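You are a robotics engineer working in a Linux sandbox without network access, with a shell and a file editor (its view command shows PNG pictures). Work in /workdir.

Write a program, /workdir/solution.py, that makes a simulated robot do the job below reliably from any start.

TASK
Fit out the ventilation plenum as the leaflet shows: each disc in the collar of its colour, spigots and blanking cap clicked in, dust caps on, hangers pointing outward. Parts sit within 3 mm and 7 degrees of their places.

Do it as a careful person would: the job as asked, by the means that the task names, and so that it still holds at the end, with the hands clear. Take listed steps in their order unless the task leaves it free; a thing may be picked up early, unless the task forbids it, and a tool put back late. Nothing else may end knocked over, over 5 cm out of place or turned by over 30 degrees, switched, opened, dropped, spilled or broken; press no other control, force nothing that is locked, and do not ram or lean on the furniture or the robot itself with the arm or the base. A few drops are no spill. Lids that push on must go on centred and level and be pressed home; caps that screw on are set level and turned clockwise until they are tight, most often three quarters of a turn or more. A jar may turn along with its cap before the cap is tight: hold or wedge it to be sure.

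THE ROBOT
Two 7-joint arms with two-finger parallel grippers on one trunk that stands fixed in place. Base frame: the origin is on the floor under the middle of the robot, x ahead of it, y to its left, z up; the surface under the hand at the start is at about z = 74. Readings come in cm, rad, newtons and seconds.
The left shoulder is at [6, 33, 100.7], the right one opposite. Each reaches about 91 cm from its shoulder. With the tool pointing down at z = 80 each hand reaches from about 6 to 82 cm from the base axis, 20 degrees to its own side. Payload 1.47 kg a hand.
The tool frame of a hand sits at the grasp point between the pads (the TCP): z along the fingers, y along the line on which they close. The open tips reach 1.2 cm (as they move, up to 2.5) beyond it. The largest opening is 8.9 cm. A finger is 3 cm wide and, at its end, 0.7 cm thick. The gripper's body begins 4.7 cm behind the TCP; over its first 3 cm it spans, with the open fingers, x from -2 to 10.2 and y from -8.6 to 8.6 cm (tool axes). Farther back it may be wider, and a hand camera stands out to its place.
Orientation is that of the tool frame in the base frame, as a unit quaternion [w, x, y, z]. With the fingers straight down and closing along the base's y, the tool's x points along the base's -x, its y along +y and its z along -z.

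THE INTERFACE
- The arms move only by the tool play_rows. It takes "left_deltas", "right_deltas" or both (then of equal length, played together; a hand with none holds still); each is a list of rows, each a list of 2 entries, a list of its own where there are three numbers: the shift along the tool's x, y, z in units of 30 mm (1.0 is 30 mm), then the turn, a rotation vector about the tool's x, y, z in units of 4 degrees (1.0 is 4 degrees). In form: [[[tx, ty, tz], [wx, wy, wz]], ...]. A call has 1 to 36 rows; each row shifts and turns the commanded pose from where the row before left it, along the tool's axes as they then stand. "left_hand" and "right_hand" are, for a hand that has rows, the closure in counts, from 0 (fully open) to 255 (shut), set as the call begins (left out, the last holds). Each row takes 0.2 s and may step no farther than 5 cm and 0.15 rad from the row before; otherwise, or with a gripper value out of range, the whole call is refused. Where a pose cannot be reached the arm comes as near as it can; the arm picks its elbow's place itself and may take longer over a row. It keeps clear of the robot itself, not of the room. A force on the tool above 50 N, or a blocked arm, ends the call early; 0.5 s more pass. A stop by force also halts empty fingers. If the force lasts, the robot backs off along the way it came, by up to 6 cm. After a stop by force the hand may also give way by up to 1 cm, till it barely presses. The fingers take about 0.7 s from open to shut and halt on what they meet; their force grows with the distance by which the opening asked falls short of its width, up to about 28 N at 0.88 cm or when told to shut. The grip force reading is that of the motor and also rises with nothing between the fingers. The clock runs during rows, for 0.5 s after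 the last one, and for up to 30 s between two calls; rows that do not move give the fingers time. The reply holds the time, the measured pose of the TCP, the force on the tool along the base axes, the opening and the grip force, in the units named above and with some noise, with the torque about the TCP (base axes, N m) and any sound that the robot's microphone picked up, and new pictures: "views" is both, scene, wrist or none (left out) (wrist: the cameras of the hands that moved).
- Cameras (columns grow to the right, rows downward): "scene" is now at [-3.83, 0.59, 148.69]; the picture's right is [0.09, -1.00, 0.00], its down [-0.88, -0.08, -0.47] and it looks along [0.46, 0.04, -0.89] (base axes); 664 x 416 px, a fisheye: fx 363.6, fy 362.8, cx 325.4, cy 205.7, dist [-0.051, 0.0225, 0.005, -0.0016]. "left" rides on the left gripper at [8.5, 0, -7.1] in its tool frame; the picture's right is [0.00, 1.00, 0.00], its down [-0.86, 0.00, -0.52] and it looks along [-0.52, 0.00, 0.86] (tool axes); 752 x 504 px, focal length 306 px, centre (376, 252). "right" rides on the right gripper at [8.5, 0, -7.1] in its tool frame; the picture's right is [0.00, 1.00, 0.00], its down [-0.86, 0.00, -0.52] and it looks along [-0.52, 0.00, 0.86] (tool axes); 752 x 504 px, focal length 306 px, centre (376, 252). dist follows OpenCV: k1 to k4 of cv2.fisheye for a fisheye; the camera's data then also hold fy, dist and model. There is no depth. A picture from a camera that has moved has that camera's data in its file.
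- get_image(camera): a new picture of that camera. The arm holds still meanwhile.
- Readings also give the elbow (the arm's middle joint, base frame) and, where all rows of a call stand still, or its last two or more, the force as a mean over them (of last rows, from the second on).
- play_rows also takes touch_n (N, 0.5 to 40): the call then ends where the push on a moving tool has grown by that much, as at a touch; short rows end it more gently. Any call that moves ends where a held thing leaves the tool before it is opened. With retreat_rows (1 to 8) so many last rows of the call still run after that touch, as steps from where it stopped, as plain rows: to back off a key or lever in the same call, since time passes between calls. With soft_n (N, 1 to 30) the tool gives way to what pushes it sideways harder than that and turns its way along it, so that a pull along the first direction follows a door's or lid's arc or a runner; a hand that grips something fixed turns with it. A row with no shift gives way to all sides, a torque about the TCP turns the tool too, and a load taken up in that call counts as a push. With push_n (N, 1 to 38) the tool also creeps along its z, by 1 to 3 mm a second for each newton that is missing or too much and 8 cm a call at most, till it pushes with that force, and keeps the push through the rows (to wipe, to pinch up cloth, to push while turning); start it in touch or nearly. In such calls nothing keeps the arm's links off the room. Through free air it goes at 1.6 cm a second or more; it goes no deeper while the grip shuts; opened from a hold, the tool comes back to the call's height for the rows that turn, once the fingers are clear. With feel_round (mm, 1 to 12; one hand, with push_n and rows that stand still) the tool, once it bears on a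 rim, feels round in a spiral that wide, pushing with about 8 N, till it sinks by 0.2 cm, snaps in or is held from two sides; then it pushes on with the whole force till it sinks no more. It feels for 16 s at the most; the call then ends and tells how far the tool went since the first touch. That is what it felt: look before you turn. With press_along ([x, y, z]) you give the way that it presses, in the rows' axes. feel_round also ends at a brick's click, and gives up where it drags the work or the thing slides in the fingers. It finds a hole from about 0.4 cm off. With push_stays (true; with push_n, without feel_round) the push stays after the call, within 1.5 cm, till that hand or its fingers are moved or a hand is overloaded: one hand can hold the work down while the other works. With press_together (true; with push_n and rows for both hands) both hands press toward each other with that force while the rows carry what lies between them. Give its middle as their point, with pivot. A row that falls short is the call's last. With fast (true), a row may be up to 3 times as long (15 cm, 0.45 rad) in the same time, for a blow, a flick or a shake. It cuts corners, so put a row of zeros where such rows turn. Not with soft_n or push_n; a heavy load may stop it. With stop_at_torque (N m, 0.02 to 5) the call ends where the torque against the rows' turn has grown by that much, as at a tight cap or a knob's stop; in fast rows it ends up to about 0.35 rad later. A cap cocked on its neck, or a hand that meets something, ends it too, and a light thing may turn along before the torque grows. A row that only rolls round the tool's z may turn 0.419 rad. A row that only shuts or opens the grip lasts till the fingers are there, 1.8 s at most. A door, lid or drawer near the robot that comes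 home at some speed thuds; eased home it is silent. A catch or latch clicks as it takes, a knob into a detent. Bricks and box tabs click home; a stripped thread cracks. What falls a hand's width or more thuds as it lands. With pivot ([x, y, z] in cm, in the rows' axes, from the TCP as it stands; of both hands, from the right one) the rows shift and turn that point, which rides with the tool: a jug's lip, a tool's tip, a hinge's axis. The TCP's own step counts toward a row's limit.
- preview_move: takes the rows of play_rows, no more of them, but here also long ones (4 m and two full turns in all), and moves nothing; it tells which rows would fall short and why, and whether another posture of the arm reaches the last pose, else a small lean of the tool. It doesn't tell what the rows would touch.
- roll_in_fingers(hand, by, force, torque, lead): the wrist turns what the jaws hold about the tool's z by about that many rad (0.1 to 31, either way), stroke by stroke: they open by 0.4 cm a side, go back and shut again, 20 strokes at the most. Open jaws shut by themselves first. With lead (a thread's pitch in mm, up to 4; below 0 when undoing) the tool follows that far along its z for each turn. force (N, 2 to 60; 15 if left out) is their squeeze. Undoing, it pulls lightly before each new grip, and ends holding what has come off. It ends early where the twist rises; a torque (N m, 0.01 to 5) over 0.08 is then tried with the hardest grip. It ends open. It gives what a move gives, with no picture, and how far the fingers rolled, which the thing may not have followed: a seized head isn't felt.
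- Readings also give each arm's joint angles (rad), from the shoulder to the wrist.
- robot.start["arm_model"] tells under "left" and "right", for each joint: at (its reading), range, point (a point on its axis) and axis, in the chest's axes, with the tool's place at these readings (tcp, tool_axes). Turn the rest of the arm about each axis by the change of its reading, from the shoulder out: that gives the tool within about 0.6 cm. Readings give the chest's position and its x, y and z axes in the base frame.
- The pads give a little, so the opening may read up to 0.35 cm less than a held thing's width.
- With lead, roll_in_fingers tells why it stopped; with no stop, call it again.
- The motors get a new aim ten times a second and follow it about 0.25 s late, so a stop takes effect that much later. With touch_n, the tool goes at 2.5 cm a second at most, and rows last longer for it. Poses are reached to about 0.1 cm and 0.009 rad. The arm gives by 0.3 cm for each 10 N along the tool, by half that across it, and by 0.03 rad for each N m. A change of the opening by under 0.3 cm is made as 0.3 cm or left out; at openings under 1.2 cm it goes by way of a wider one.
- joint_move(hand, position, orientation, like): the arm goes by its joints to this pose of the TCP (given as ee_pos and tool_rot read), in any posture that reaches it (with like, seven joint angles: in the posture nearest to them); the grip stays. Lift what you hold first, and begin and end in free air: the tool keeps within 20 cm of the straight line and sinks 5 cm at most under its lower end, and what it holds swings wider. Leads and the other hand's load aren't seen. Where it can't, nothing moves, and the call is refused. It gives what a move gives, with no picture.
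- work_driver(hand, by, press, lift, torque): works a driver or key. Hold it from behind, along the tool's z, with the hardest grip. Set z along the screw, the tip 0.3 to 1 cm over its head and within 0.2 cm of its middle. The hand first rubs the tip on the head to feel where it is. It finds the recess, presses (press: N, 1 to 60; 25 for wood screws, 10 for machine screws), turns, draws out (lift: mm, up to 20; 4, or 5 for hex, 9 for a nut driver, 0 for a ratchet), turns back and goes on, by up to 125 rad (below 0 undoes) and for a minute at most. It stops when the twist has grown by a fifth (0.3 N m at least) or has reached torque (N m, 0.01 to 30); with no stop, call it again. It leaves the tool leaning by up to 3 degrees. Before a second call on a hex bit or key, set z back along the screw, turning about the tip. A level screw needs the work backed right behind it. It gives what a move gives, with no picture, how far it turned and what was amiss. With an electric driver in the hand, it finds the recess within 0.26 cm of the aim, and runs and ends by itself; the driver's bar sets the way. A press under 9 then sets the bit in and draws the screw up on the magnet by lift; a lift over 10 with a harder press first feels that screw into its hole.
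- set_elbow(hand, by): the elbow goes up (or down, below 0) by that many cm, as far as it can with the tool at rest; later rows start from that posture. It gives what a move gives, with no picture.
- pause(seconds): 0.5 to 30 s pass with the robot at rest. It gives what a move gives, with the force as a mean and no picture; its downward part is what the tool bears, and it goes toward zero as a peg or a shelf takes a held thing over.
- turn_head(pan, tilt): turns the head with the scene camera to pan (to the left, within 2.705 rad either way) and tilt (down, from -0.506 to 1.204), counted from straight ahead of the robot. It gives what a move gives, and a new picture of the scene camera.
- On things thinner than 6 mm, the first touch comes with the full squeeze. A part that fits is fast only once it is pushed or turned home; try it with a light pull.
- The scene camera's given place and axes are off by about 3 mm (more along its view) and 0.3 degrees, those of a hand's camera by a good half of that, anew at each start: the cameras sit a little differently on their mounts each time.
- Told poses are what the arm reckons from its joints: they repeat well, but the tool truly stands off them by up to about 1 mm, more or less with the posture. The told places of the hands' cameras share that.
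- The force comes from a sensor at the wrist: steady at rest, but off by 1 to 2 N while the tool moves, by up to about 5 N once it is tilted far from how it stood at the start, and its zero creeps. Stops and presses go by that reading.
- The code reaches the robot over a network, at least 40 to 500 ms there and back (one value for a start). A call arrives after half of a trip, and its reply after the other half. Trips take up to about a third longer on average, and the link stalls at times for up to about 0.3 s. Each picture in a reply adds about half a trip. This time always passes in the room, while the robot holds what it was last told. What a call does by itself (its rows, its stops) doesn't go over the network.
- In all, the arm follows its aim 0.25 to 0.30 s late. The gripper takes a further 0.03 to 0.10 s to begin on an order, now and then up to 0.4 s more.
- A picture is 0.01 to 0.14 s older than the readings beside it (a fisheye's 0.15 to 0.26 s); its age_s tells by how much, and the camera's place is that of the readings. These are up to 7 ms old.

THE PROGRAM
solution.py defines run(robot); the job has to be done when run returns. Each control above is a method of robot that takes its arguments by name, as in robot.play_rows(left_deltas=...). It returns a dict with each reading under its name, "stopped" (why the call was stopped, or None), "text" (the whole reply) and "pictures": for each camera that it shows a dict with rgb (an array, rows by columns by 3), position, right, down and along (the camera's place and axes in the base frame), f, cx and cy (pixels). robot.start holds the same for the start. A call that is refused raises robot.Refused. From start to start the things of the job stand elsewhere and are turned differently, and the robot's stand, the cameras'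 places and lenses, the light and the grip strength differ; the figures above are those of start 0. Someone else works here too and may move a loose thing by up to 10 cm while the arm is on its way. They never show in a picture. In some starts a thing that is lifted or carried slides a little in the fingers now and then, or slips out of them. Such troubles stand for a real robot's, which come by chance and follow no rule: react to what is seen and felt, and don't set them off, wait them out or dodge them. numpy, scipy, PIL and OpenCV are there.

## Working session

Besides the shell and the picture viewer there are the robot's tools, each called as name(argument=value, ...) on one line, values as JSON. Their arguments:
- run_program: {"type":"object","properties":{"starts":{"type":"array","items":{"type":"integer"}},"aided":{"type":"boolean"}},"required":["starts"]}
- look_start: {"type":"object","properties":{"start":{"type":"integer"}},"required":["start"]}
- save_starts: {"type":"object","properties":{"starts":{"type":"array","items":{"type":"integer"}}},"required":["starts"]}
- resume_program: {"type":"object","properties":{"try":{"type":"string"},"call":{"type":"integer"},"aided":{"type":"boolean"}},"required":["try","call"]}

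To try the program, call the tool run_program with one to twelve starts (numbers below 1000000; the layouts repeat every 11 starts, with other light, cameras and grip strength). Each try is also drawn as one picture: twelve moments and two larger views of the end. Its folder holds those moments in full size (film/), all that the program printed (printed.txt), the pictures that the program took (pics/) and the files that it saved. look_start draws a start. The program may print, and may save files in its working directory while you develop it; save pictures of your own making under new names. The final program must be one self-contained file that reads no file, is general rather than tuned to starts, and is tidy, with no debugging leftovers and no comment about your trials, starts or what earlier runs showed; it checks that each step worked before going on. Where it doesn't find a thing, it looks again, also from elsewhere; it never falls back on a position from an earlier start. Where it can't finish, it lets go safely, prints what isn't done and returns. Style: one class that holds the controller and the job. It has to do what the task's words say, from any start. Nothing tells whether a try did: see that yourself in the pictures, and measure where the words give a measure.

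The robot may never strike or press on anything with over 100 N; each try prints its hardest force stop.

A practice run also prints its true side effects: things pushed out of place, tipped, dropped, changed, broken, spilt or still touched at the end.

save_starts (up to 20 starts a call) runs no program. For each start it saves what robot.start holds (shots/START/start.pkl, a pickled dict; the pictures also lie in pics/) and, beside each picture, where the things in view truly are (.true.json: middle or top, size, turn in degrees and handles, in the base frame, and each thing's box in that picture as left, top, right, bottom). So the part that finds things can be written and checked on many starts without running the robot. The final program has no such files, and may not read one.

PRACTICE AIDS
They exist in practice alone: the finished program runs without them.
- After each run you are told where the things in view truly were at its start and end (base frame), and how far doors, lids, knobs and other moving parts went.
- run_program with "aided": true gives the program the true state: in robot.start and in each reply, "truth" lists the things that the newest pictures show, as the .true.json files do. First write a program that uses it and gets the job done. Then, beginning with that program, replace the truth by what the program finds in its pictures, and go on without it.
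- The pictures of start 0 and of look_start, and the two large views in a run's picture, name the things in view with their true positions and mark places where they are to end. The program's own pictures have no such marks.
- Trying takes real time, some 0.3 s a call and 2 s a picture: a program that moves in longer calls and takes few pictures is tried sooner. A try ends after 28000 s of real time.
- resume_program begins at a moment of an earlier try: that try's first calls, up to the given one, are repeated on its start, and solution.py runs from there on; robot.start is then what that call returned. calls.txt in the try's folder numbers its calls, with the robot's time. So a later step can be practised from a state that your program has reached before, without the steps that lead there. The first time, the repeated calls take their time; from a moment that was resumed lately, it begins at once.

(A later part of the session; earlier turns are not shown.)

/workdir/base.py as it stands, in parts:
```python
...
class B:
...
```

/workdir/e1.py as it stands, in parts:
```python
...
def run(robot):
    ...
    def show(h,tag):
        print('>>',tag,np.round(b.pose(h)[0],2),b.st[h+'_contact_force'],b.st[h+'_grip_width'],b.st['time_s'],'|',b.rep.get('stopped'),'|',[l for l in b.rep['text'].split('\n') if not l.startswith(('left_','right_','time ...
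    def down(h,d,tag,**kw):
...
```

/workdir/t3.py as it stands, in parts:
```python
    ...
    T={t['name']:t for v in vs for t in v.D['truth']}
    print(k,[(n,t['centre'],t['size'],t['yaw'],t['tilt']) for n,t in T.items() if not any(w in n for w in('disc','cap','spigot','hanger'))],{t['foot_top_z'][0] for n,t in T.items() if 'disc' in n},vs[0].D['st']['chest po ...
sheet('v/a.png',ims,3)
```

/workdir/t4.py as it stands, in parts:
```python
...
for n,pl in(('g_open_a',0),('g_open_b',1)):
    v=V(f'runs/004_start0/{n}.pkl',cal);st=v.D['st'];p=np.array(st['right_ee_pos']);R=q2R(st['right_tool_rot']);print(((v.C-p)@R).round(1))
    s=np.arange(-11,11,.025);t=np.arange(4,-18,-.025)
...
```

```bash
cd /workdir && cat > src/00_head.py <<'E'
"""Fit out the ventilation plenum in the leaflet's order: hangers, discs, blanking cap, spigots, dust caps.

Parts are found by colour and measured by fitting their outlines to the hand cameras' pictures.
Grasps are planned against a height map of the bench and the arms' kinematics.
Lengths are in cm, forces in N and angles in degrees; joint angles and rotation vectors are in rad.
"""
import itertools
import math
from functools import lru_cache
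from types import SimpleNamespace as Record

import cv2
import numpy as np

cv2.setNumThreads(1)


# ---------------------------------------------------------------- poses (4 x 4 matrices)

UP = np.array([0.0, 0.0, 1.0])


def pose(position=(0, 0, 0), turn=(0, 0, 0)):
    """Pose from a position and either a rotation vector or a rotation matrix."""
    turn = np.asarray(turn, float)
    T = np.eye(4)
    T[:3, :3] = turn if turn.ndim == 2 else cv2.Rodrigues(turn)[0]
    T[:3, 3] = position
    return T


def spin(axis, degrees):
    return pose(turn=np.eye(3)["xyz".index(axis)] * math.radians(degrees))


def inverse(T):
    return pose(-T[:3, 3] @ T[:3, :3], T[:3, :3].T)


def apply(T, points):
    """Points moved by a pose, or by each of a stack of poses."""
    points = np.asarray(points, float)
    if T.ndim == 2:
        return points @ T[:3, :3].T + T[:3, 3]
    return points @ T[:, :3, :3].transpose(0, 2, 1) + T[:, None, :3, 3]


def lifted(T, height):
    return pose(UP * height) @ T


def turn_of(T):
    return cv2.Rodrigues(np.ascontiguousarray(T[:3, :3]))[0].ravel()


def turn_between(A, B):
    return math.degrees(np.linalg.norm(turn_of(inverse(A) @ B)))


def tilt_of(T):
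    return math.degrees(math.acos(np.clip(T[2, 2], -1, 1)))


def gap(A, B):
    """Level distance between the origins of two poses."""
    return float(np.linalg.norm(A[:2, 3] - B[:2, 3]))


def stepped(T, step, frame):
    """The pose shifted by step[:3] and turned by step[3:], both in the given frame."""
    return frame @ pose(step[:3], step[3:]) @ inverse(frame) @ T


def unit(vectors):
    return vectors / np.maximum(np.linalg.norm(vectors, axis=-1, keepdims=True), 1e-9)


def grid(*axes):
    return np.stack(np.meshgrid(*axes, indexing="ij"), -1).reshape(-1, len(axes)).astype(float)


def circle(radius, count, height=0.0):
    angles = np.arange(count) * 2 * np.pi / count
    return np.column_stack([radius * np.cos(angles), radius * np.sin(angles), np.full(count, height)])
E
cat > src/10_shapes.py <<'E'


# ---------------------------------------------------------------- shapes

def edge_samples(points, tangents, one_face, other_face):
    """Points on edges, each with its tangent and the normals of the two faces that meet there."""
    return np.stack(np.broadcast_arrays(points, tangents, one_face, other_face), 1)


def block(x, y, z, spacing=0.35):
    ends = np.sort(np.array([x, y, z], float))
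    axes, edges = np.eye(3), []
    for a, b, c in ((0, 1, 2), (1, 2, 0), (2, 0, 1)):
        length = ends[a, 1] - ends[a, 0]
        count = max(1, round(length / spacing))
        run = np.outer(ends[a, 0] + (np.arange(count) + 0.5) * length / count, axes[a])
        for i, j in itertools.product((0, 1), repeat=2):
            points = run + ends[b, i] * axes[b] + ends[c, j] * axes[c]
            edges.append(edge_samples(points, axes[a], axes[b] * (2 * i - 1), axes[c] * (2 * j - 1)))
    return Record(edges=np.concatenate(edges), corners=grid(*ends), ends=ends, radii=None)


def tube(outer, inner, z, centre=(0, 0), sides=48, spacing=0.4):
    radial, middle = circle(1, sides), np.array([*centre, 0.0])
    around = np.cross(UP, radial)
    edges = [edge_samples(middle + radius * radial + height * UP, around, side * radial, end * UP)
             for radius, side in ((outer, 1), (inner, -1)) if radius for height, end in zip(z, (-1, 1))]
    facet = around * math.tan(math.pi / sides)
    edges += [edge_samples(middle + outer * radial + height * UP, UP, radial - facet, radial + facet)
              for height in np.arange(z[0] + spacing, z[1] - spacing / 2, spacing)]
    ends = np.array([(c - outer, c + outer) for c in centre] + [z])
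    corners = np.concatenate([middle + circle(outer, 24, height) for height in z])
    return Record(edges=np.concatenate(edges), corners=corners, ends=ends, radii=(outer, inner))


def marking(points, tangents):
    """A line on a surface, which shows from every side."""
    return edge_samples(points, tangents, UP, -UP)


def shape(*solids, markings=()):
    corners = np.concatenate([solid.corners for solid in solids])
    middle = (corners.min(0) + corners.max(0)) / 2
    return Record(solids=solids, edges=np.concatenate([solid.edges for solid in solids] + list(markings)),
                  corners=corners, middle=middle, radius=np.linalg.norm(corners - middle, axis=1).max())


def hidden(body, T, points, eye, margin):
    """Which points a shape at a pose, grown by a margin, hides from the eye."""
    points, eye = apply(inverse(T), points), apply(inverse(T), eye)
    rays = eye - points + 1e-9
    covered = np.zeros(len(points), bool)
    for solid in body.solids:
        low, high = (solid.ends[:, 0] - margin - points) / rays, (solid.ends[:, 1] + margin - points) / rays
        enter, leave = np.minimum(low, high).max(1).clip(min=0), np.maximum(low, high).min(1).clip(max=1)
        if solid.radii is None:
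            covered |= enter < leave
            continue
        offset, run = points[:, :2] - solid.ends[:2].mean(1), (rays[:, :2] ** 2).sum(1)
        nearest = -(offset * rays[:, :2]).sum(1) / run
        miss = (offset ** 2).sum(1) - nearest ** 2 * run
        outer, bore = (np.sqrt((radius ** 2 - miss).clip(min=0) / run)
                       for radius in (solid.radii[0] + margin, solid.radii[1] and solid.radii[1] - margin))
        enter, leave = np.maximum(enter, nearest - outer), np.minimum(leave, nearest + outer)
        covered |= (enter < leave) & ((enter < nearest - bore) | (leave > nearest + bore))
    return covered


def resting(body, turn):
    """The pose in which a shape, turned so, touches the plane z = 0 with its middle over the origin."""
    x, y, _ = apply(turn, body.middle)
    return pose((-x, -y, -apply(turn, body.corners)[:, 2].min())) @ turn


# ---------------------------------------------------------------- the hand

FULL_OPENING = 8.88
CAMERA = np.array([8.5, 0.0, -7.1])
DOWN = spin("y", 180)


def tip_reach(opening):
    """How far the fingertips stand beyond the TCP; the fingers swing on links."""
    return math.sqrt(5.5 ** 2 - (opening / 2 - 0.9) ** 2) - 2.99


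@lru_cache(maxsize=32)
def fingers(narrow, wide):
    """The room that the fingers and the palm take while the opening goes from wide to narrow."""
    tip, solids = tip_reach(narrow), [block((-2.1, 2.1), (-5.1, 5.1), (-7.5, -4.7), 1.0)]
    for side in (-1, 1):
        for half, inner, outer, back, front in ((1.5, 0, 0.75, 0.9, 0), (1.6, 0, 1.3, 4.0, 0.9),
                                                (1.3, -0.6, 2.4, 5.2, 3.9), (1.0, -0.6, 3.5, 6.4, 5.0),
                                                (1.0, -0.6, 4.2, 9.5, 6.2)):
            solids.append(block((-half, half), (side * (narrow / 2 + inner), side * (wide / 2 + outer)),
                                (tip - back, tip - front), 0.75))
    return shape(*solids)


HOUSING = shape(block((-3.6, 3.6), (-5.2, 5.2), (-15, -7), 1.2), block((-5.4, -3), (-2, 2), (-13, -7.8), 1.2),
                block((6.8, 10.3), (-1.6, 1.6), (-9, -5.4), 0.8), block((3, 7), (-0.7, 0.7), (-11.5, -8), 1.2),
                tube(6, 0, (-32, -15), sides=16, spacing=2.5))


@lru_cache(maxsize=32)
def hand_points(narrow, wide):
    bodies = (fingers(narrow, wide), HOUSING)
    return np.concatenate([body.edges[:, 0] for body in bodies] + [body.corners for body in bodies])


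# ---------------------------------------------------------------- the things of the job

BENCH_HEIGHT = 74.0
LID, COLLAR_TOP = 7.5, 8.88
COLLARS = [(0.345 + 4.14 * row, 8.48 * column) for row in (1, -1) for column in (1, 0, -1)]
PLENUM = shape(block((-9.17, 9.17), (-13.43, 13.43), (0, LID), 0.5),
               *[tube(3.03, 2.65, (LID, COLLAR_TOP), centre) for centre in COLLARS],
               *[tube(2.8, 1.72, (LID - 0.1, LID), centre) for centre in COLLARS],
               *[block((-2.4, 2.4), (side * 13.4, side * 14.57), (2.65, 6.6)) for side in (-1, 1)],
               *[block((end * 9.1, end * 10.8), (side * 6.7, side * 10.7), (0, 1.2), 2)
                 for end in (-1, 1) for side in (-1, 1)])
RACK = shape(block((-3, 3), (-7.5, 7.5), (0, 0.6)),
             *[block((-2.95, 2.95), (y - 1, y + 1), (0.6, 3.2)) for y in (-3, 4.5)])
LEAFLET_HEIGHT, LEAFLET_LEAN = 27.5, 18

DISC = shape(tube(2.5, 0, (0, 0.4)), tube(0.6, 0, (0.4, 2.2), sides=16),
             markings=[marking(hole + circle(0.38, 10), np.cross(UP, circle(1, 10))) for hole in circle(1.65, 6, 0.4)])
BLANKING_CAP = shape(tube(2.55, 0, (0, 1.0)), tube(3.0, 0, (1.0, 1.4)), block((-1.8, 1.8), (-0.4, 0.4), (1.4, 3.2)))
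SPIGOT = shape(tube(2.53, 2.3, (0, 1.0)), tube(3.05, 2.3, (1.0, 1.4)), tube(2.8, 2.55, (1.4, 5.4)))
DUST_CAP = shape(tube(2.45, 0, (0, 1.2)), tube(2.9, 0, (1.2, 1.5)), block((-1.7, 1.7), (-0.4, 0.4), (1.5, 3.3)))
HANGER = shape(block((0, 0.3), (-2, 2), (0, 8.5)), block((0, 3), (-2, 2), (8.25, 8.5)),
               tube(0.85, 0, (8.5, 8.65), (1.7, 0), sides=16),
               markings=[marking(grid([0], np.linspace(-1.8, 1.8, 10), [8.5]), (0, 1, 0))])
E
cat > src/20_vision.py <<'E'


# ---------------------------------------------------------------- pictures

# Hues as log(R / B) and log(G / sqrt(R B)), counted from the hue of the bench top.
HUES = {"bench": (0, 0), "grey": (-0.21, 0), "wood": (0.27, 0.05), "red": (0.75, -0.42), "orange": (0.95, 0.03),
        "yellow": (0.9, 0.42), "green": (-0.28, 0.5), "blue": (-0.9, -0.1), "purple": (-0.47, -0.48)}
DISC_COLOURS = ("orange", "yellow", "green", "blue", "purple")
CHANNELS = np.array([[1 / 3, 1 / 3, 1 / 3], [1, 0, -1], [-0.5, 1, -0.5]], np.float32)
LEVEL_SCALE = 4000


def develop(picture, hand, tool, opening, mount):
    """A view: log brightness and hue, the strength and direction of edges, and the camera's pose."""
    smooth = cv2.GaussianBlur(picture["rgb"].astype(np.float32), (0, 0), 0.7)
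    levels = cv2.transform(cv2.log(smooth + 16), CHANNELS)
    dx, dy = (cv2.Sobel(levels, cv2.CV_32F, *order, scale=1 / 8) for order in ((1, 0), (0, 1)))
    xx, yy, xy = (cv2.GaussianBlur(np.einsum("ijk,ijk->ij", a, b), (0, 0), 0.7)
                  for a, b in ((dx, dx), (dy, dy), (dx, dy)))
    grain = np.dstack([xx - yy, 2 * xy]) / (xx + yy + 0.03 ** 2)[..., None]
    told = pose(picture["position"], np.array([picture[axis] for axis in ("right", "down", "along")]).T)
    told = pose(told[:3, 3], turn_of(told))
    view = Record(levels=(levels * LEVEL_SCALE).astype(np.int16), grain=(grain * 127).astype(np.int8), hand=hand,
                  tool=tool, told=told, camera=told @ mount, focal=picture["f"],
                  centre=np.array([picture["cx"], picture["cy"]]) - 0.5)
    covered = np.zeros(levels.shape[:2], np.uint8)
    for solid in fingers(round(opening, 1), round(opening, 1)).solids:
        corners = apply(tool, np.maximum(solid.corners, (-99, -99, -6)))
        cv2.fillConvexPoly(covered, cv2.convexHull(project(view, corners).astype(np.int32)), 1)
    covered[:1] = covered[-1:] = covered[:, :1] = covered[:, -1:] = 1
    view.free = cv2.dilate(covered, np.ones((9, 9), np.uint8)) == 0
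    return view


def project(view, points):
    local = apply(inverse(view.camera), points)
    return local[..., :2] / np.maximum(local[..., 2:], 0.1) * view.focal + view.centre


def lookup(image, pixels):
    """The nearest pixels of an image; those outside it come from its border."""
    columns = (pixels[..., 0] + 0.5).clip(0, image.shape[1] - 1).astype(np.intp)
    rows = (pixels[..., 1] + 0.5).clip(0, image.shape[0] - 1).astype(np.intp)
    return image.reshape(-1, *image.shape[2:]).take(rows * image.shape[1] + columns, axis=0)


def bench_level(views):
    """Brightness and hue of the bench top: the commonest brownish colour in these views."""
    levels = np.concatenate([view.levels[::4, ::4][view.free[::4, ::4]] for view in views]) / LEVEL_SCALE
    level = np.array([0, 0.27, 0])
    for width in (0.15, 0.12, 0.08):
        level = np.median(levels[np.abs(levels[:, 1:] - level[1:]).max(1) < width], axis=0)
    return level


def sort_colours(view, bench):
    """Give each pixel the number of its nearest hue, and its brightness over that of the bench."""
    levels = view.levels / np.float32(LEVEL_SCALE) - bench.astype(np.float32)
    nearest = np.full(levels.shape[:2], np.inf, np.float32)
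    view.hues = np.zeros(levels.shape[:2], np.uint8)
    for number, (a, b) in enumerate(HUES.values()):
        distance = (levels[..., 1] - a) ** 2 + (levels[..., 2] - b) ** 2
        view.hues[distance < nearest] = number
        nearest = np.minimum(nearest, distance)
    view.brightness = (levels[..., 0] * 50).clip(-127, 127).astype(np.int8)


def showing(view, pixels, colour):
    """Which pixels have a colour; black and white are the dark and the bright greys."""
    if colour in HUES:
        return lookup(view.hues, pixels) == list(HUES).index(colour)
    brightness = lookup(view.brightness, pixels) / 50
    if colour == "white":
        return (showing(view, pixels, "grey") | showing(view, pixels, "bench")) & (brightness > 0.4)
    return showing(view, pixels, "grey") & (brightness < -0.15)


def colour_share(views, points, colour):
    """For each point, the share of the views that show a colour there."""
    agree, seen = np.zeros(len(points)), np.full(len(points), 1e-6)
    for view in views:
        pixels = project(view, points)
        free = lookup(view.free, pixels)
        agree += showing(view, pixels, colour) & free
        seen += free
    return agree / seen


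# ---------------------------------------------------------------- outlines

def outline(view, body, T, others=()):
    """The points of a shape's outline that a view shows, and the normals of the outline in the picture."""
    eye = view.camera[:3, 3]
    sight = apply(inverse(T), eye) - body.edges[:, 0]
    edges = body.edges[(body.edges[:, 2] * sight).sum(1) * (body.edges[:, 3] * sight).sum(1) < 0]
    points, tangents = apply(T, edges[:, 0]), edges[:, 1] @ T[:3, :3].T
    shown = lookup(view.free, project(view, points)) & ~hidden(body, T, points, eye, -0.02)
    middle = apply(T, body.middle)
    way = unit(eye - middle)
    for other in others:
        apart = apply(other.pose, other.body.middle) - middle
        if np.linalg.norm(apart - way * max(apart @ way, 0)) < body.radius + other.body.radius:
            shown &= ~hidden(other.body, other.pose, points, eye, 0.1)
    points, tangents = points[shown], tangents[shown]
    along = unit(project(view, points + 0.01 * tangents) - project(view, points))
    return points, along[:, ::-1] * (1, -1)


def agreement(view, pixels, normals):
    """From -1 to 1: how clearly the picture has an edge with that normal at each pixel."""
    grain = lookup(view.grain, pixels)
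    a, b = normals[..., 0], normals[..., 1]
    return grain[..., 0] * ((a * a - b * b) / 127) + grain[..., 1] * (2 * a * b / 127)


def match_shifts(views, body, T, shifts, others=()):
    """For each shift of a shape from a pose, how well its outline lies on edges in the views."""
    total, count = np.zeros(len(shifts)), 30
    for view in views:
        points, normals = outline(view, body, T, others)
        stride = 1 + len(points) * len(shifts) // 100000
        points, normals = points[::stride], normals[::stride]
        total += agreement(view, project(view, points + shifts[:, None]), normals).sum(1) * stride
        count += len(points) * stride
    return total / count


def edge_terms(view, body, T, others, reach):
    """Pair the outline's points with picture edges up to reach pixels away.

    Gives the points, how their pixels move across the outline as they move, the misses and the weights.
    """
    points, normals = outline(view, body, T, others)
    if not len(points):
        return Record(points=points, slopes=points, misses=np.zeros(0), weights=np.zeros(0), support=np.zeros(0))
    offsets = np.arange(-reach - 1, reach + 1.1, 0.5)
    probes = project(view, points)[:, None] + normals[:, None] * offsets[:, None]
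    profile = cv2.remap(view.levels, probes.astype(np.float32), None, cv2.INTER_LINEAR,
                        borderMode=cv2.BORDER_REPLICATE) / LEVEL_SCALE
    change = np.linalg.norm(profile[:, 2:] - profile[:, :-2], axis=2)
    before, here, after = change[:, :-2], change[:, 1:-1], change[:, 2:]
    clarity = agreement(view, probes[:, 2:-2], normals[:, None]).clip(min=0) * ((here >= before) & (here > after))
    best = np.arange(len(points)), (clarity * np.sqrt(here) * np.exp(-(offsets[2:-2] / reach) ** 2)).argmax(1)
    between = (after - before)[best] / np.maximum((2 * here - before - after)[best], 1e-6) / 4
    misses = offsets[2:-2][best[1]] + between.clip(-0.25, 0.25)
    local = apply(inverse(view.camera), points)
    scale = view.focal / local[:, 2]
    slopes = np.column_stack([normals, -(normals * local[:, :2]).sum(1) / local[:, 2]]) * scale[:, None]
    return Record(points=points, slopes=slopes @ view.camera[:3, :3].T, misses=misses,
                  weights=clarity[best] / (1 + (misses / (0.4 * reach)) ** 2),
                  support=clarity[best] * (np.abs(misses) < 0.8 + 0.04 * scale))


def jacobian(terms, frame):
    """How the outline's pixels move as its points are stepped in a frame."""
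    turning = np.cross(terms.points - frame[:3, 3], terms.slopes)
    return np.hstack([terms.slopes @ frame[:3, :3], turning @ frame[:3, :3]])


def stiffness(slack):
    """The weight of a prior that lets a pose shift by slack[:3] cm and turn by slack[3:] degrees."""
    return 1 / np.maximum(np.r_[slack[:3], np.radians(slack[3:])], 1e-5) ** 2


def fit(views, body, T, slack, others=(), frame=None, reaches=(4, 3, 2, 2, 1.5)):
    """Move a shape from a pose onto the edges in the views; gives the pose and the share of its outline seen."""
    frame = pose(apply(T, body.middle)) if frame is None else frame
    step, prior = np.zeros(6), stiffness(slack)
    for reach in reaches:
        normal, pull, support = np.diag(prior), -prior * step, []
        for view in views:
            terms = edge_terms(view, body, stepped(T, step, frame), others, reach)
            J = jacobian(terms, frame @ pose(step[:3]))
            normal = normal + J.T * terms.weights @ J
            pull = pull + J.T * terms.weights @ terms.misses
            support.extend(terms.support)
        step = step + np.linalg.solve(normal, pull)
    return stepped(T, step, frame), sum(support) / (len(support) + 10)


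def calibrate(views, T, mounts):
    """Fit the plenum's pose and the errors of both cameras' mounts together; gives the pose and the mounts."""
    hands = list(mounts)
    prior = np.concatenate([stiffness((5, 5, 0.1, 0, 0, 10))] + [stiffness((0.03, 0.03, 0.05, 0.04, 0.04, 0.04))] * 2)
    steps = np.concatenate([np.zeros(6)] + [np.r_[mounts[hand][:3, 3], turn_of(mounts[hand])] for hand in hands])
    steps[2] = T[2, 3] - BENCH_HEIGHT
    start = lifted(T, -steps[2])
    for reach in (7, 6, 5, 4, 3, 2, 2, 1.5):
        normal, pull = np.diag(prior), -prior * steps
        for view in views:
            terms = edge_terms(view, PLENUM, T, (), reach)
            J, column = np.zeros((len(terms.points), 18)), 6 + 6 * hands.index(view.hand)
            J[:, :6], J[:, column:column + 6] = jacobian(terms, T), -jacobian(terms, view.camera)
            normal = normal + J.T * terms.weights @ J
            pull = pull + J.T * terms.weights @ terms.misses
        steps = steps + np.linalg.solve(normal, pull)
        T = start @ pose(steps[:3], steps[3:6])
        mounts = {hand: pose(step[:3], step[3:]) for hand, step in zip(hands, steps[6:].reshape(2, 6))}
        for view in views:
            view.camera = view.told @ mounts[view.hand]
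    return T, mounts
E
cat > lib.py <<'E'
import glob,pickle,os,time,sys
exec(''.join(open(f).read() for f in sorted(glob.glob('/workdir/src/*.py'))))
np.set_printoptions(precision=2,suppress=True,linewidth=200)
def q2T(p,q):
    q=np.array(q,float);q/=np.linalg.norm(q);s=np.linalg.norm(q[1:]);return pose(p,q[1:]/max(s,1e-12)*2*math.atan2(s,q[0]))
def load(f,hand=None,mount=np.eye(4)):
    D=pickle.load(open(f,'rb'));st=D['st']
    hand=hand or min(('left','right'),key=lambda h:abs(np.linalg.norm(np.array(st[h+'_ee_pos'])-D['pic']['position'])-11.08))
    v=develop(D['pic'],hand,q2T(st[hand+'_ee_pos'],st[hand+'_tool_rot']),st[hand+'_grip_width'],mount);v.rgb=D['pic']['rgb'];v.truth=D.get('truth');return v
def draw(v,items,c=None,w=400,h=400,S=3,others=(),mask=False):
    c=project(v,apply(items[0][1],items[0][0].middle)) if c is None else np.array(c)
    rgb=v.rgb.copy()
    if mask: rgb[~v.free,2]=120
    M=np.array([[S,0,w/2-c[0]*S],[0,S,h/2-c[1]*S]]);im=cv2.warpAffine(rgb,M,(w,h),flags=cv2.INTER_CUBIC)
    for b,T in items:
        t=edge_terms(v,b,T,others,1.5)
        for u,s in zip(project(v,t.points),t.support):
            q=np.int32(np.round(M@[u[0],u[1],1]))
            if 0<=q[0]<w-1 and 0<=q[1]<h-1: im[q[1]:q[1]+2,q[0]:q[0]+2]=(0,255,255) if s>.4 else (255,0,255)
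    return im
def sheet(f,ims,cols):
    ims=list(ims)+[ims[0]*0]*(-len(ims)%cols)
    cv2.imwrite(f,np.vstack([np.hstack(ims[i:i+cols]) for i in range(0,len(ims),cols)])[:,:,::-1])
def yaw(T): return math.degrees(math.atan2(T[1,0],T[0,0]))
def truth_pose(t):
    n=t['name'];b=DISC if 'disc' in n else DUST_CAP if 'dust' in n else BLANKING_CAP if 'black' in n else SPIGOT if 'spig' in n else HANGER
    R=spin('z',t['yaw'])@spin('y',t['tilt']);return b,pose(t['centre'])@R@pose(-(b.middle if b is not HANGER else np.array([1.5,0,4.25])))
E
cat > t6.py <<'E'
from lib import *
vs=[load(f) for f in sorted(glob.glob('runs/004_start0/L_*.pkl')+glob.glob('runs/004_start0/sleeveL*.pkl')+glob.glob('runs/005_start0/s_*.pkl'))]
t=time.time();T,m=calibrate(vs,pose((42.4,14.2,74)),dict(left=np.eye(4),right=np.eye(4)));print(time.time()-t,T[:3,3],yaw(T))
for h in m: print(h,m[h][:3,3],np.degrees(turn_of(m[h])))
pickle.dump((T,m),open('cal0.pkl','wb'))
for v in vs:
    T1,s=fit([v],PLENUM,T,(1,1,1,1,1,1));print(v.hand,(T1-T)[:3,3],np.degrees(turn_of(inverse(T)@T1)),round(s,2))
ims=[]
for n,b,z in(('disc',DISC,3.25),('black',BLANKING_CAP,4.15),('spig',SPIGOT,4.8),('cap',DUST_CAP,4.1)):
    v=load(f'runs/006_start0/{n}_over.pkl',mount=m['left']);G=pose((0,0,z))@DOWN
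    T0=v.tool@inverse(G);T1,s=fit([v],b,T0,(.3,.3,.5,2,2,30 if n=='disc' else 2),reaches=(6,5,4,3,2,2));print(n,(inverse(T0)@T1)[:3,3],np.degrees(turn_of(inverse(T0)@T1)),s)
    ims.append(draw(v,[(b,T1)],w=480,h=480,S=2.2,mask=True))
for n in('disc','black','spig','cap'):
    v=load(f'runs/006_start0/{n}_done.pkl',mount=m['left']);b=dict(disc=DISC,black=BLANKING_CAP,spig=SPIGOT,cap=DUST_CAP)[n]
    T0=T@pose((*COLLARS[1 if n=='black' else 3],dict(disc=7.5,black=7.9,spig=7.9,cap=12.1)[n]))@spin('z',0 if n=='disc' else 90)
    T1,s=fit([v],b,T0,(.3,.3,.5,2,2,10),[Record(body=PLENUM,pose=T)] if n=='disc' else []);print(n,(T1-T0)[:3,3],np.degrees(turn_of(inverse(T0)@T1)),s)
    ims.append(draw(v,[(b,T1)],w=480,h=480,S=3.5))
sheet('v/a.png',ims,4)
E
python t6.py
```

```text
1.0230329036712646 [42.55 14.15 74.01] 0.09685125635593114
left [ 0.04  0.04 -0.47] [ 0.06  0.06 -0.01]
right [-0.2   0.03  0.23] [-0.08 -0.16  0.09]
left [-0.02 -0.    0.03] [ 0.11  0.31 -0.07] 0.92
left [0.04 0.   0.06] [ 0.21 -0.1  -0.08] 0.93
left [0.01 0.07 0.05] [ 0.36  0.06 -0.05] 0.93
left [-0.07  0.05 -0.01] [ 0.28  0.29 -0.04] 0.94
left [-0.06  0.01 -0.01] [ 0.21  0.25 -0.09] 0.92
left [0.02 0.03 0.04] [ 0.2   0.06 -0.03] 0.87
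left [-0.03  0.   -0.02] [ 0.1   0.08 -0.03] 0.91
left [-0.04 -0.01 -0.01] [0.25 0.22 0.01] 0.91
left [0.06 0.04 0.09] [0.28 0.06 0.08] 0.9
left [ 0.    0.05 -0.02] [0.4 0.2 0. ] 0.9
left [-0.05  0.   -0.08] [ 0.22  0.09 -0.04] 0.78
left [ 0.03  0.02 -0.02] [ 0.23 -0.2  -0.03] 0.75
left [-0.05  0.   -0.03] [ 0.12  0.26 -0.01] 0.83
left [0.03 0.   0.08] [0.05 0.02 0.02] 0.84
left [-0.09  0.01 -0.11] [-0.02  0.21  0.09] 0.77
right [ 0.05 -0.1   0.08] [-0.13 -0.06 -0.08] 0.87
right [ 0.05 -0.08  0.11] [-0.09 -0.02 -0.11] 0.88
right [-0.05 -0.12  0.09] [-0.33 -0.09 -0.07] 0.81
disc [ 0.17 -0.08 -0.52] [-0.    0.73  2.05] 0.5108782008642124
black [ 0.06 -0.05 -0.02] [-0.01 -1.24 -0.  ] 0.6167559977612641
spig [-0.08 -0.05 -0.03] [ 0.32  0.11 -0.04] 0.6189719300859431
cap [ 0.29 -0.03 -0.24] [ 0.01 -1.15 -0.03] 0.7376467044280831
disc [-0.02  0.09 -0.07] [-0.06 -0.14  0.97] 0.39632100375589396
black [ 0.03  0.05 -0.19] [-0.49  1.44  0.05] 0.6613702525200036
spig [ 0.04  0.02 -0.03] [-0.81 -0.05  1.69] 0.622365558107088
cap [ 0.06  0.25 -0.32] [-0.27 -0.21 -1.18] 0.784798338638778
```

View /workdir/v/a.png

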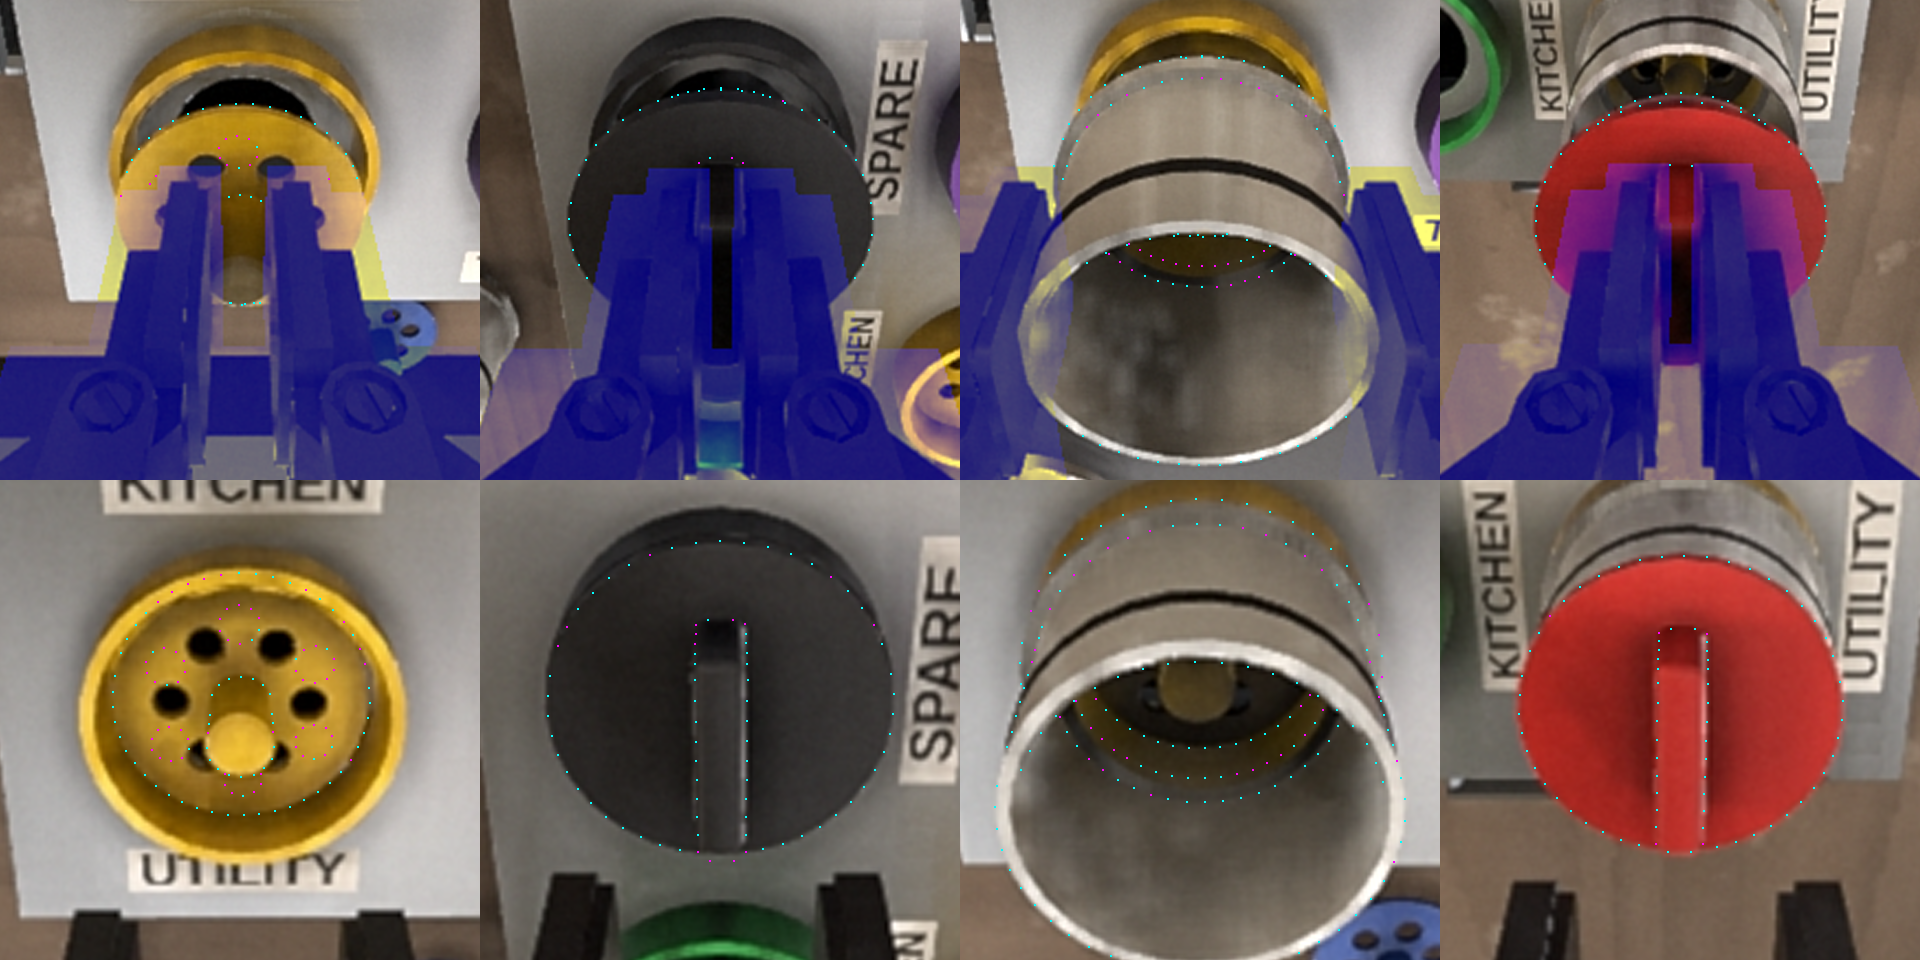

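```bash
cd /workdir && python - <<'E'
s=open('src/20_vision.py').read()
s=s.replace('''LEVEL_SCALE = 4000


def develop(picture, hand, tool, opening, mount):
    """A view: log brightness and hue, the strength and direction of edges, and the camera's pose."""
    smooth = cv2.GaussianBlur(picture["rgb"].astype(np.float32), (0, 0), 0.7)
    levels = cv2.transform(cv2.log(smooth + 16), CHANNELS)
''','''SUBLEVELS = 64


def log_levels(colours):
    """Log brightness and the two hues of each pixel."""
    return cv2.transform(np.log(colours / np.float32(SUBLEVELS) + 16), CHANNELS)


def develop(picture, hand, tool, opening, mount):
    """A view: smoothed colours, the strength and direction of edges, the pixels clear of the hand, and the camera."""
    colours = cv2.GaussianBlur(picture["rgb"].astype(np.int16) * SUBLEVELS, (0, 0), 0.7)
    levels = log_levels(colours)
''')
s=s.replace('''    view = Record(levels=(levels * LEVEL_SCALE).astype(np.int16), grain=(grain * 127).astype(np.int8), hand=hand,
                  tool=tool, told=told, camera=told @ mount, focal=picture["f"],
                  centre=np.array([picture["cx"], picture["cy"]]) - 0.5)''','''    view = Record(colours=colours, grain=(grain * 127).astype(np.int8), hand=hand, tool=tool, told=told,
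                  camera=told @ mount, focal=picture["f"], centre=np.array([picture["cx"], picture["cy"]]) - 0.5)''')
s=s.replace("levels = np.concatenate([view.levels[::4, ::4][view.free[::4, ::4]] for view in views]) / LEVEL_SCALE","levels = np.concatenate([log_levels(view.colours[::4, ::4])[view.free[::4, ::4]] for view in views])")
s=s.replace("levels = view.levels / np.float32(LEVEL_SCALE) - bench.astype(np.float32)","levels = log_levels(view.colours) - bench.astype(np.float32)")
s=s.replace('''    profile = cv2.remap(view.levels, probes.astype(np.float32), None, cv2.INTER_LINEAR,
                        borderMode=cv2.BORDER_REPLICATE) / LEVEL_SCALE
''','''    profile = cv2.remap(view.colours, probes.astype(np.float32), None, cv2.INTER_LINEAR,
                        borderMode=cv2.BORDER_REPLICATE) @ CHANNELS.T
''')
open('src/20_vision.py','w').write(s)
E
cat > t7.py <<'E'
from lib import *
from scipy.spatial import cKDTree
fs=sorted(glob.glob('runs/004_start0/L_*.pkl')+glob.glob('runs/004_start0/sleeveL*.pkl')+glob.glob('runs/005_start0/s_*.pkl'))
vs=[load(f) for f in fs]
T,m=calibrate(vs,pose((42.4,14.2,74)),dict(left=np.eye(4),right=np.eye(4)));print(T[:3,3],yaw(T))
for h in m: print(h,m[h][:3,3],np.degrees(turn_of(m[h])))
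pickle.dump((T,m),open('cal0.pkl','wb'))
more=[load(f) for f in glob.glob('runs/005_start0/*_pre.pkl')+glob.glob('runs/003_start0/pl_*.pkl')+glob.glob('runs/003_start0/h1*.pkl')+glob.glob('runs/003_start0/sp.pkl')]
for v in more: v.camera=v.told@m[v.hand]
import json
truth={(t['name'],tuple(t['centre'])):t for v in vs for t in v.truth or []}
things=[Record(name=k[0],body=truth_pose(t)[0],pose=truth_pose(t)[1]) for k,t in truth.items()]
def dimfit(make,p,items,slack,label):
    # items: (views,T,others); each view gets own small shift
    p=np.array(p,float);p0=p.copy();items=[[v,T,o] for v,T,o in items]
    for reach in(4,3,2,2,1.5,1.5):
        b=make(*p);tree=cKDTree(b.edges[:,0]);N=np.eye(len(p))/.1**2;g=(p0-p)/.1**2;D=[];rs=[]
        for i in range(len(p)):
            q=p.copy();q[i]+=1e-4;D.append((make(*q).edges[:,0]-b.edges[:,0])/1e-4)
        D=np.array(D)
        for it in items:
            v,T,o=it;T,s=fit([v],b,T,slack,o,reaches=(reach,reach));it[1]=T
            t=edge_terms(v,b,T,o,reach)
            if len(t.points)<20 or s<.3: continue
            k=tree.query(apply(inverse(T),t.points))[1];Jp=np.einsum('pnk,nk->np',D[:,k]@T[:3,:3].T,t.slopes);J=jacobian(t,T);w=t.weights
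            A=J.T*w@J+np.diag(stiffness(slack));B=J.T*w@Jp;Ai=np.linalg.inv(A)
            N+=Jp.T*w@Jp-B.T@Ai@B;g+=Jp.T*w@t.misses-B.T@Ai@(J.T*w@t.misses);rs.append(s)
        p+=np.linalg.solve(N,g)
    print(label,len(rs),round(np.mean(rs),2),p0,'\n   ->',p,'\n   sd',np.sqrt(np.diag(np.linalg.inv(N))))
def its(word,maxd=33):
    return [(v,t.pose,[Record(body=PLENUM,pose=T)]+[o for o in things if o is not t]) for t in things if word in t.name for v in vs+more if np.linalg.norm(v.camera[:3,3]-t.pose[:3,3])<maxd and len(outline(v,t.body,t.pose)[0])>40]
S=(.2,.2,.01,0,0,3)
dimfit(lambda r,h,kr,kh,hr,hc:shape(tube(r,0,(0,h),spacing=9),tube(kr,0,(h,kh),sides=16,spacing=.55),markings=[marking(hole+circle(hr,10),np.cross(UP,circle(1,10))) for hole in circle(hc,6,h)]),(2.5,.4,.6,2.2,.35,1.45),its('disc',38),S,'disc')
cap=lambda r0,z0,r,z1,l,w,h:shape(tube(r0,0,(0,z0),spacing=9),tube(r,0,(z0,z1),spacing=9),block((-l,l),(-w,w),(z1,h),.37))
dimfit(cap,(2.45,1.2,2.9,1.5,1.7,.4,3.3),its('dust',38),S,'dust')
dimfit(cap,(2.55,1.0,3.0,1.4,1.8,.4,3.2),its('black',45),S,'black')
dimfit(lambda r0,z0,rf,z1,r,ri,h:shape(tube(r0,2.3,(0,z0),spacing=9),tube(rf,2.3,(z0,z1),spacing=9),tube(r,ri,(z1,h),spacing=.45)),(2.53,1,3.05,1.4,2.8,2.55,5.4),its('spig',38),S,'spig')
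dimfit(lambda t,w,l,f,ft,gr,gx,gh:shape(block((0,t),(-w,w),(8.5-l,8.5),.37),block((0,f),(-w,w),(8.5-ft,8.5),.37),tube(gr,0,(8.5,8.5+gh),(gx,0),sides=16),markings=[marking(grid([0],np.linspace(-1.8,1.8,10),[8.5]),(0,1,0))]),(.3,2,8.5,3,.25,.85,1.7,.15),its('hanger',38),(.2,.2,.05,1,1,3),'hanger')
dimfit(lambda a,b,h,w,t,u,y1,y2:shape(block((-a,a),(-b,b),(0,h),.37),*[block((-w,w),(y-t,y+t),(h,u),.37) for y in(y1,y2)]),(3,7.5,.6,2.95,1,3.2,-3,4.5),[(v,T@pose((9,-26.75,0)),[]) for v in vs+more if v.hand=='right'],S,'rack')
dimfit(lambda W,L,ro,ri,ct,px,py,off,rh,sw,sy,s1,s0:shape(block((-W,W),(-L,L),(0,7.5),.53),*[tube(ro,ri,(7.5,ct),(off+px*i,py*j),spacing=.5) for i in(1,-1) for j in(1,0,-1)],*[tube(2.8,rh,(7.4,7.5),(off+px*i,py*j)) for i in(1,-1) for j in(1,0,-1)],*[block((-sw,sw),(s*13.4,s*sy),(s0,s1),.37) for s in(-1,1)]),(9.17,13.43,3.03,2.65,8.88,4.14,8.48,.345,1.72,2.4,14.57,6.6,2.65),[(v,T,[]) for v in vs],(.1,.1,.03,.2,.2,.3),'plenum')
E
python t7.py
```

```text
[42.55 14.14 73.96] 0.10081640814471522
left [ 0.03  0.04 -0.47] [ 0.05  0.08 -0.01]
right [-0.22  0.03  0.25] [-0.08 -0.15  0.1 ]
disc 27 0.68 [2.5  0.4  0.6  2.2  0.35 1.45] 
   -> [2.55 0.06 0.6  1.95 0.36 1.36] 
   sd [0.   0.01 0.01 0.02 0.   0.01]
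dust 10 0.71 [2.45 1.2  2.9  1.5  1.7  0.4  3.3 ] 
   -> [2.36 1.41 2.89 1.48 1.73 0.35 3.24] 
   sd [0.02 0.03 0.01 0.03 0.01 0.01 0.03]
black 5 0.58 [2.55 1.   3.   1.4  1.8  0.4  3.2 ] 
   -> [2.48 0.93 3.   1.4  1.72 0.29 3.21] 
   sd [0.04 0.05 0.01 0.05 0.02 0.02 0.05]
spig 15 0.65 [2.53 1.   3.05 1.4  2.8  2.55 5.4 ] 
   -> [2.35 1.31 3.06 1.44 2.78 2.57 5.54] 
   sd [0.02 0.02 0.01 0.02 0.   0.01 0.02]
hanger 11 0.66 [0.3  2.   8.5  3.   0.25 0.85 1.7  0.15] 
   -> [0.04 2.02 8.37 2.98 0.21 0.82 1.67 0.24] 
   sd [0.03 0.01 0.03 0.05 0.02 0.02 0.04 0.02]
rack 8 0.69 [ 3.    7.5   0.6   2.95  1.    3.2  -3.    4.5 ] 
   -> [ 2.99  7.5   0.58  2.91  1.01  3.05 -3.    4.52] 
   sd [0.01 0.01 0.03 0.01 0.01 0.02 0.01 0.01]
plenum 18 0.88 [ 9.17 13.43  3.03  2.65  8.88  4.14  8.48  0.34  1.72  2.4  14.57  6.6   2.65] 
   -> [ 9.18 13.45  3.03  2.64  8.9   4.14  8.48  0.34  1.72  2.41 14.61  6.64  2.65] 
   sd [0.   0.01 0.   0.   0.01 0.   0.   0.   0.   0.01 0.01 0.02 0.03]
```

```bash
cd /workdir && cat > t8.py <<'E'
from lib import *
T,m=pickle.load(open('cal0.pkl','rb'))
ims=[]
for run,n,z in(('005_start0','disc',3.2),('005_start2','cap',3.8),('005_start1','spig',5),('005_start1','black',4.5)):
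  for s in 'ab':
    D=pickle.load(open(f'runs/{run}/{n}_{s}.pkl','rb'));st=D['st'];v=load(f'runs/{run}/{n}_{s}.pkl')
    if run=='005_start0': v.camera=v.told@m[v.hand]
    o='left' if v.hand=='right' else 'right';tool=q2T(st[o+'_ee_pos'],st[o+'_tool_rot']);e=apply(inverse(tool),v.camera[:3,3]);print(n,s,e)
    side=unit(np.cross(e*[1,1,0],UP));S,Z=np.meshgrid(np.arange(-4,4,1/60),np.arange(-1,7,1/60)-(1 if n=='spig' else 0))
    u=project(v,apply(tool,S[...,None]*side+Z[...,None]*UP)).astype(np.float32)
    im=cv2.remap((255*(v.rgb/255.)**.6).astype(np.uint8),u,None,cv2.INTER_CUBIC);im[::60,::4]=(0,255,255);im[::4,::60]=(0,255,255);ims.append(im)
sheet('v/a.png',ims,4)
E
python t8.py
```

```text
disc a [19.47  0.06  0.97]
disc b [  0.03 -19.44   0.9 ]
cap a [18.99  0.17  0.91]
cap b [  0.04 -19.02   0.99]
spig a [18.9   0.08  1.11]
spig b [-0.07 19.12  1.07]
black a [18.83  0.04  0.96]
black b [-0.16 18.83  0.93]
```

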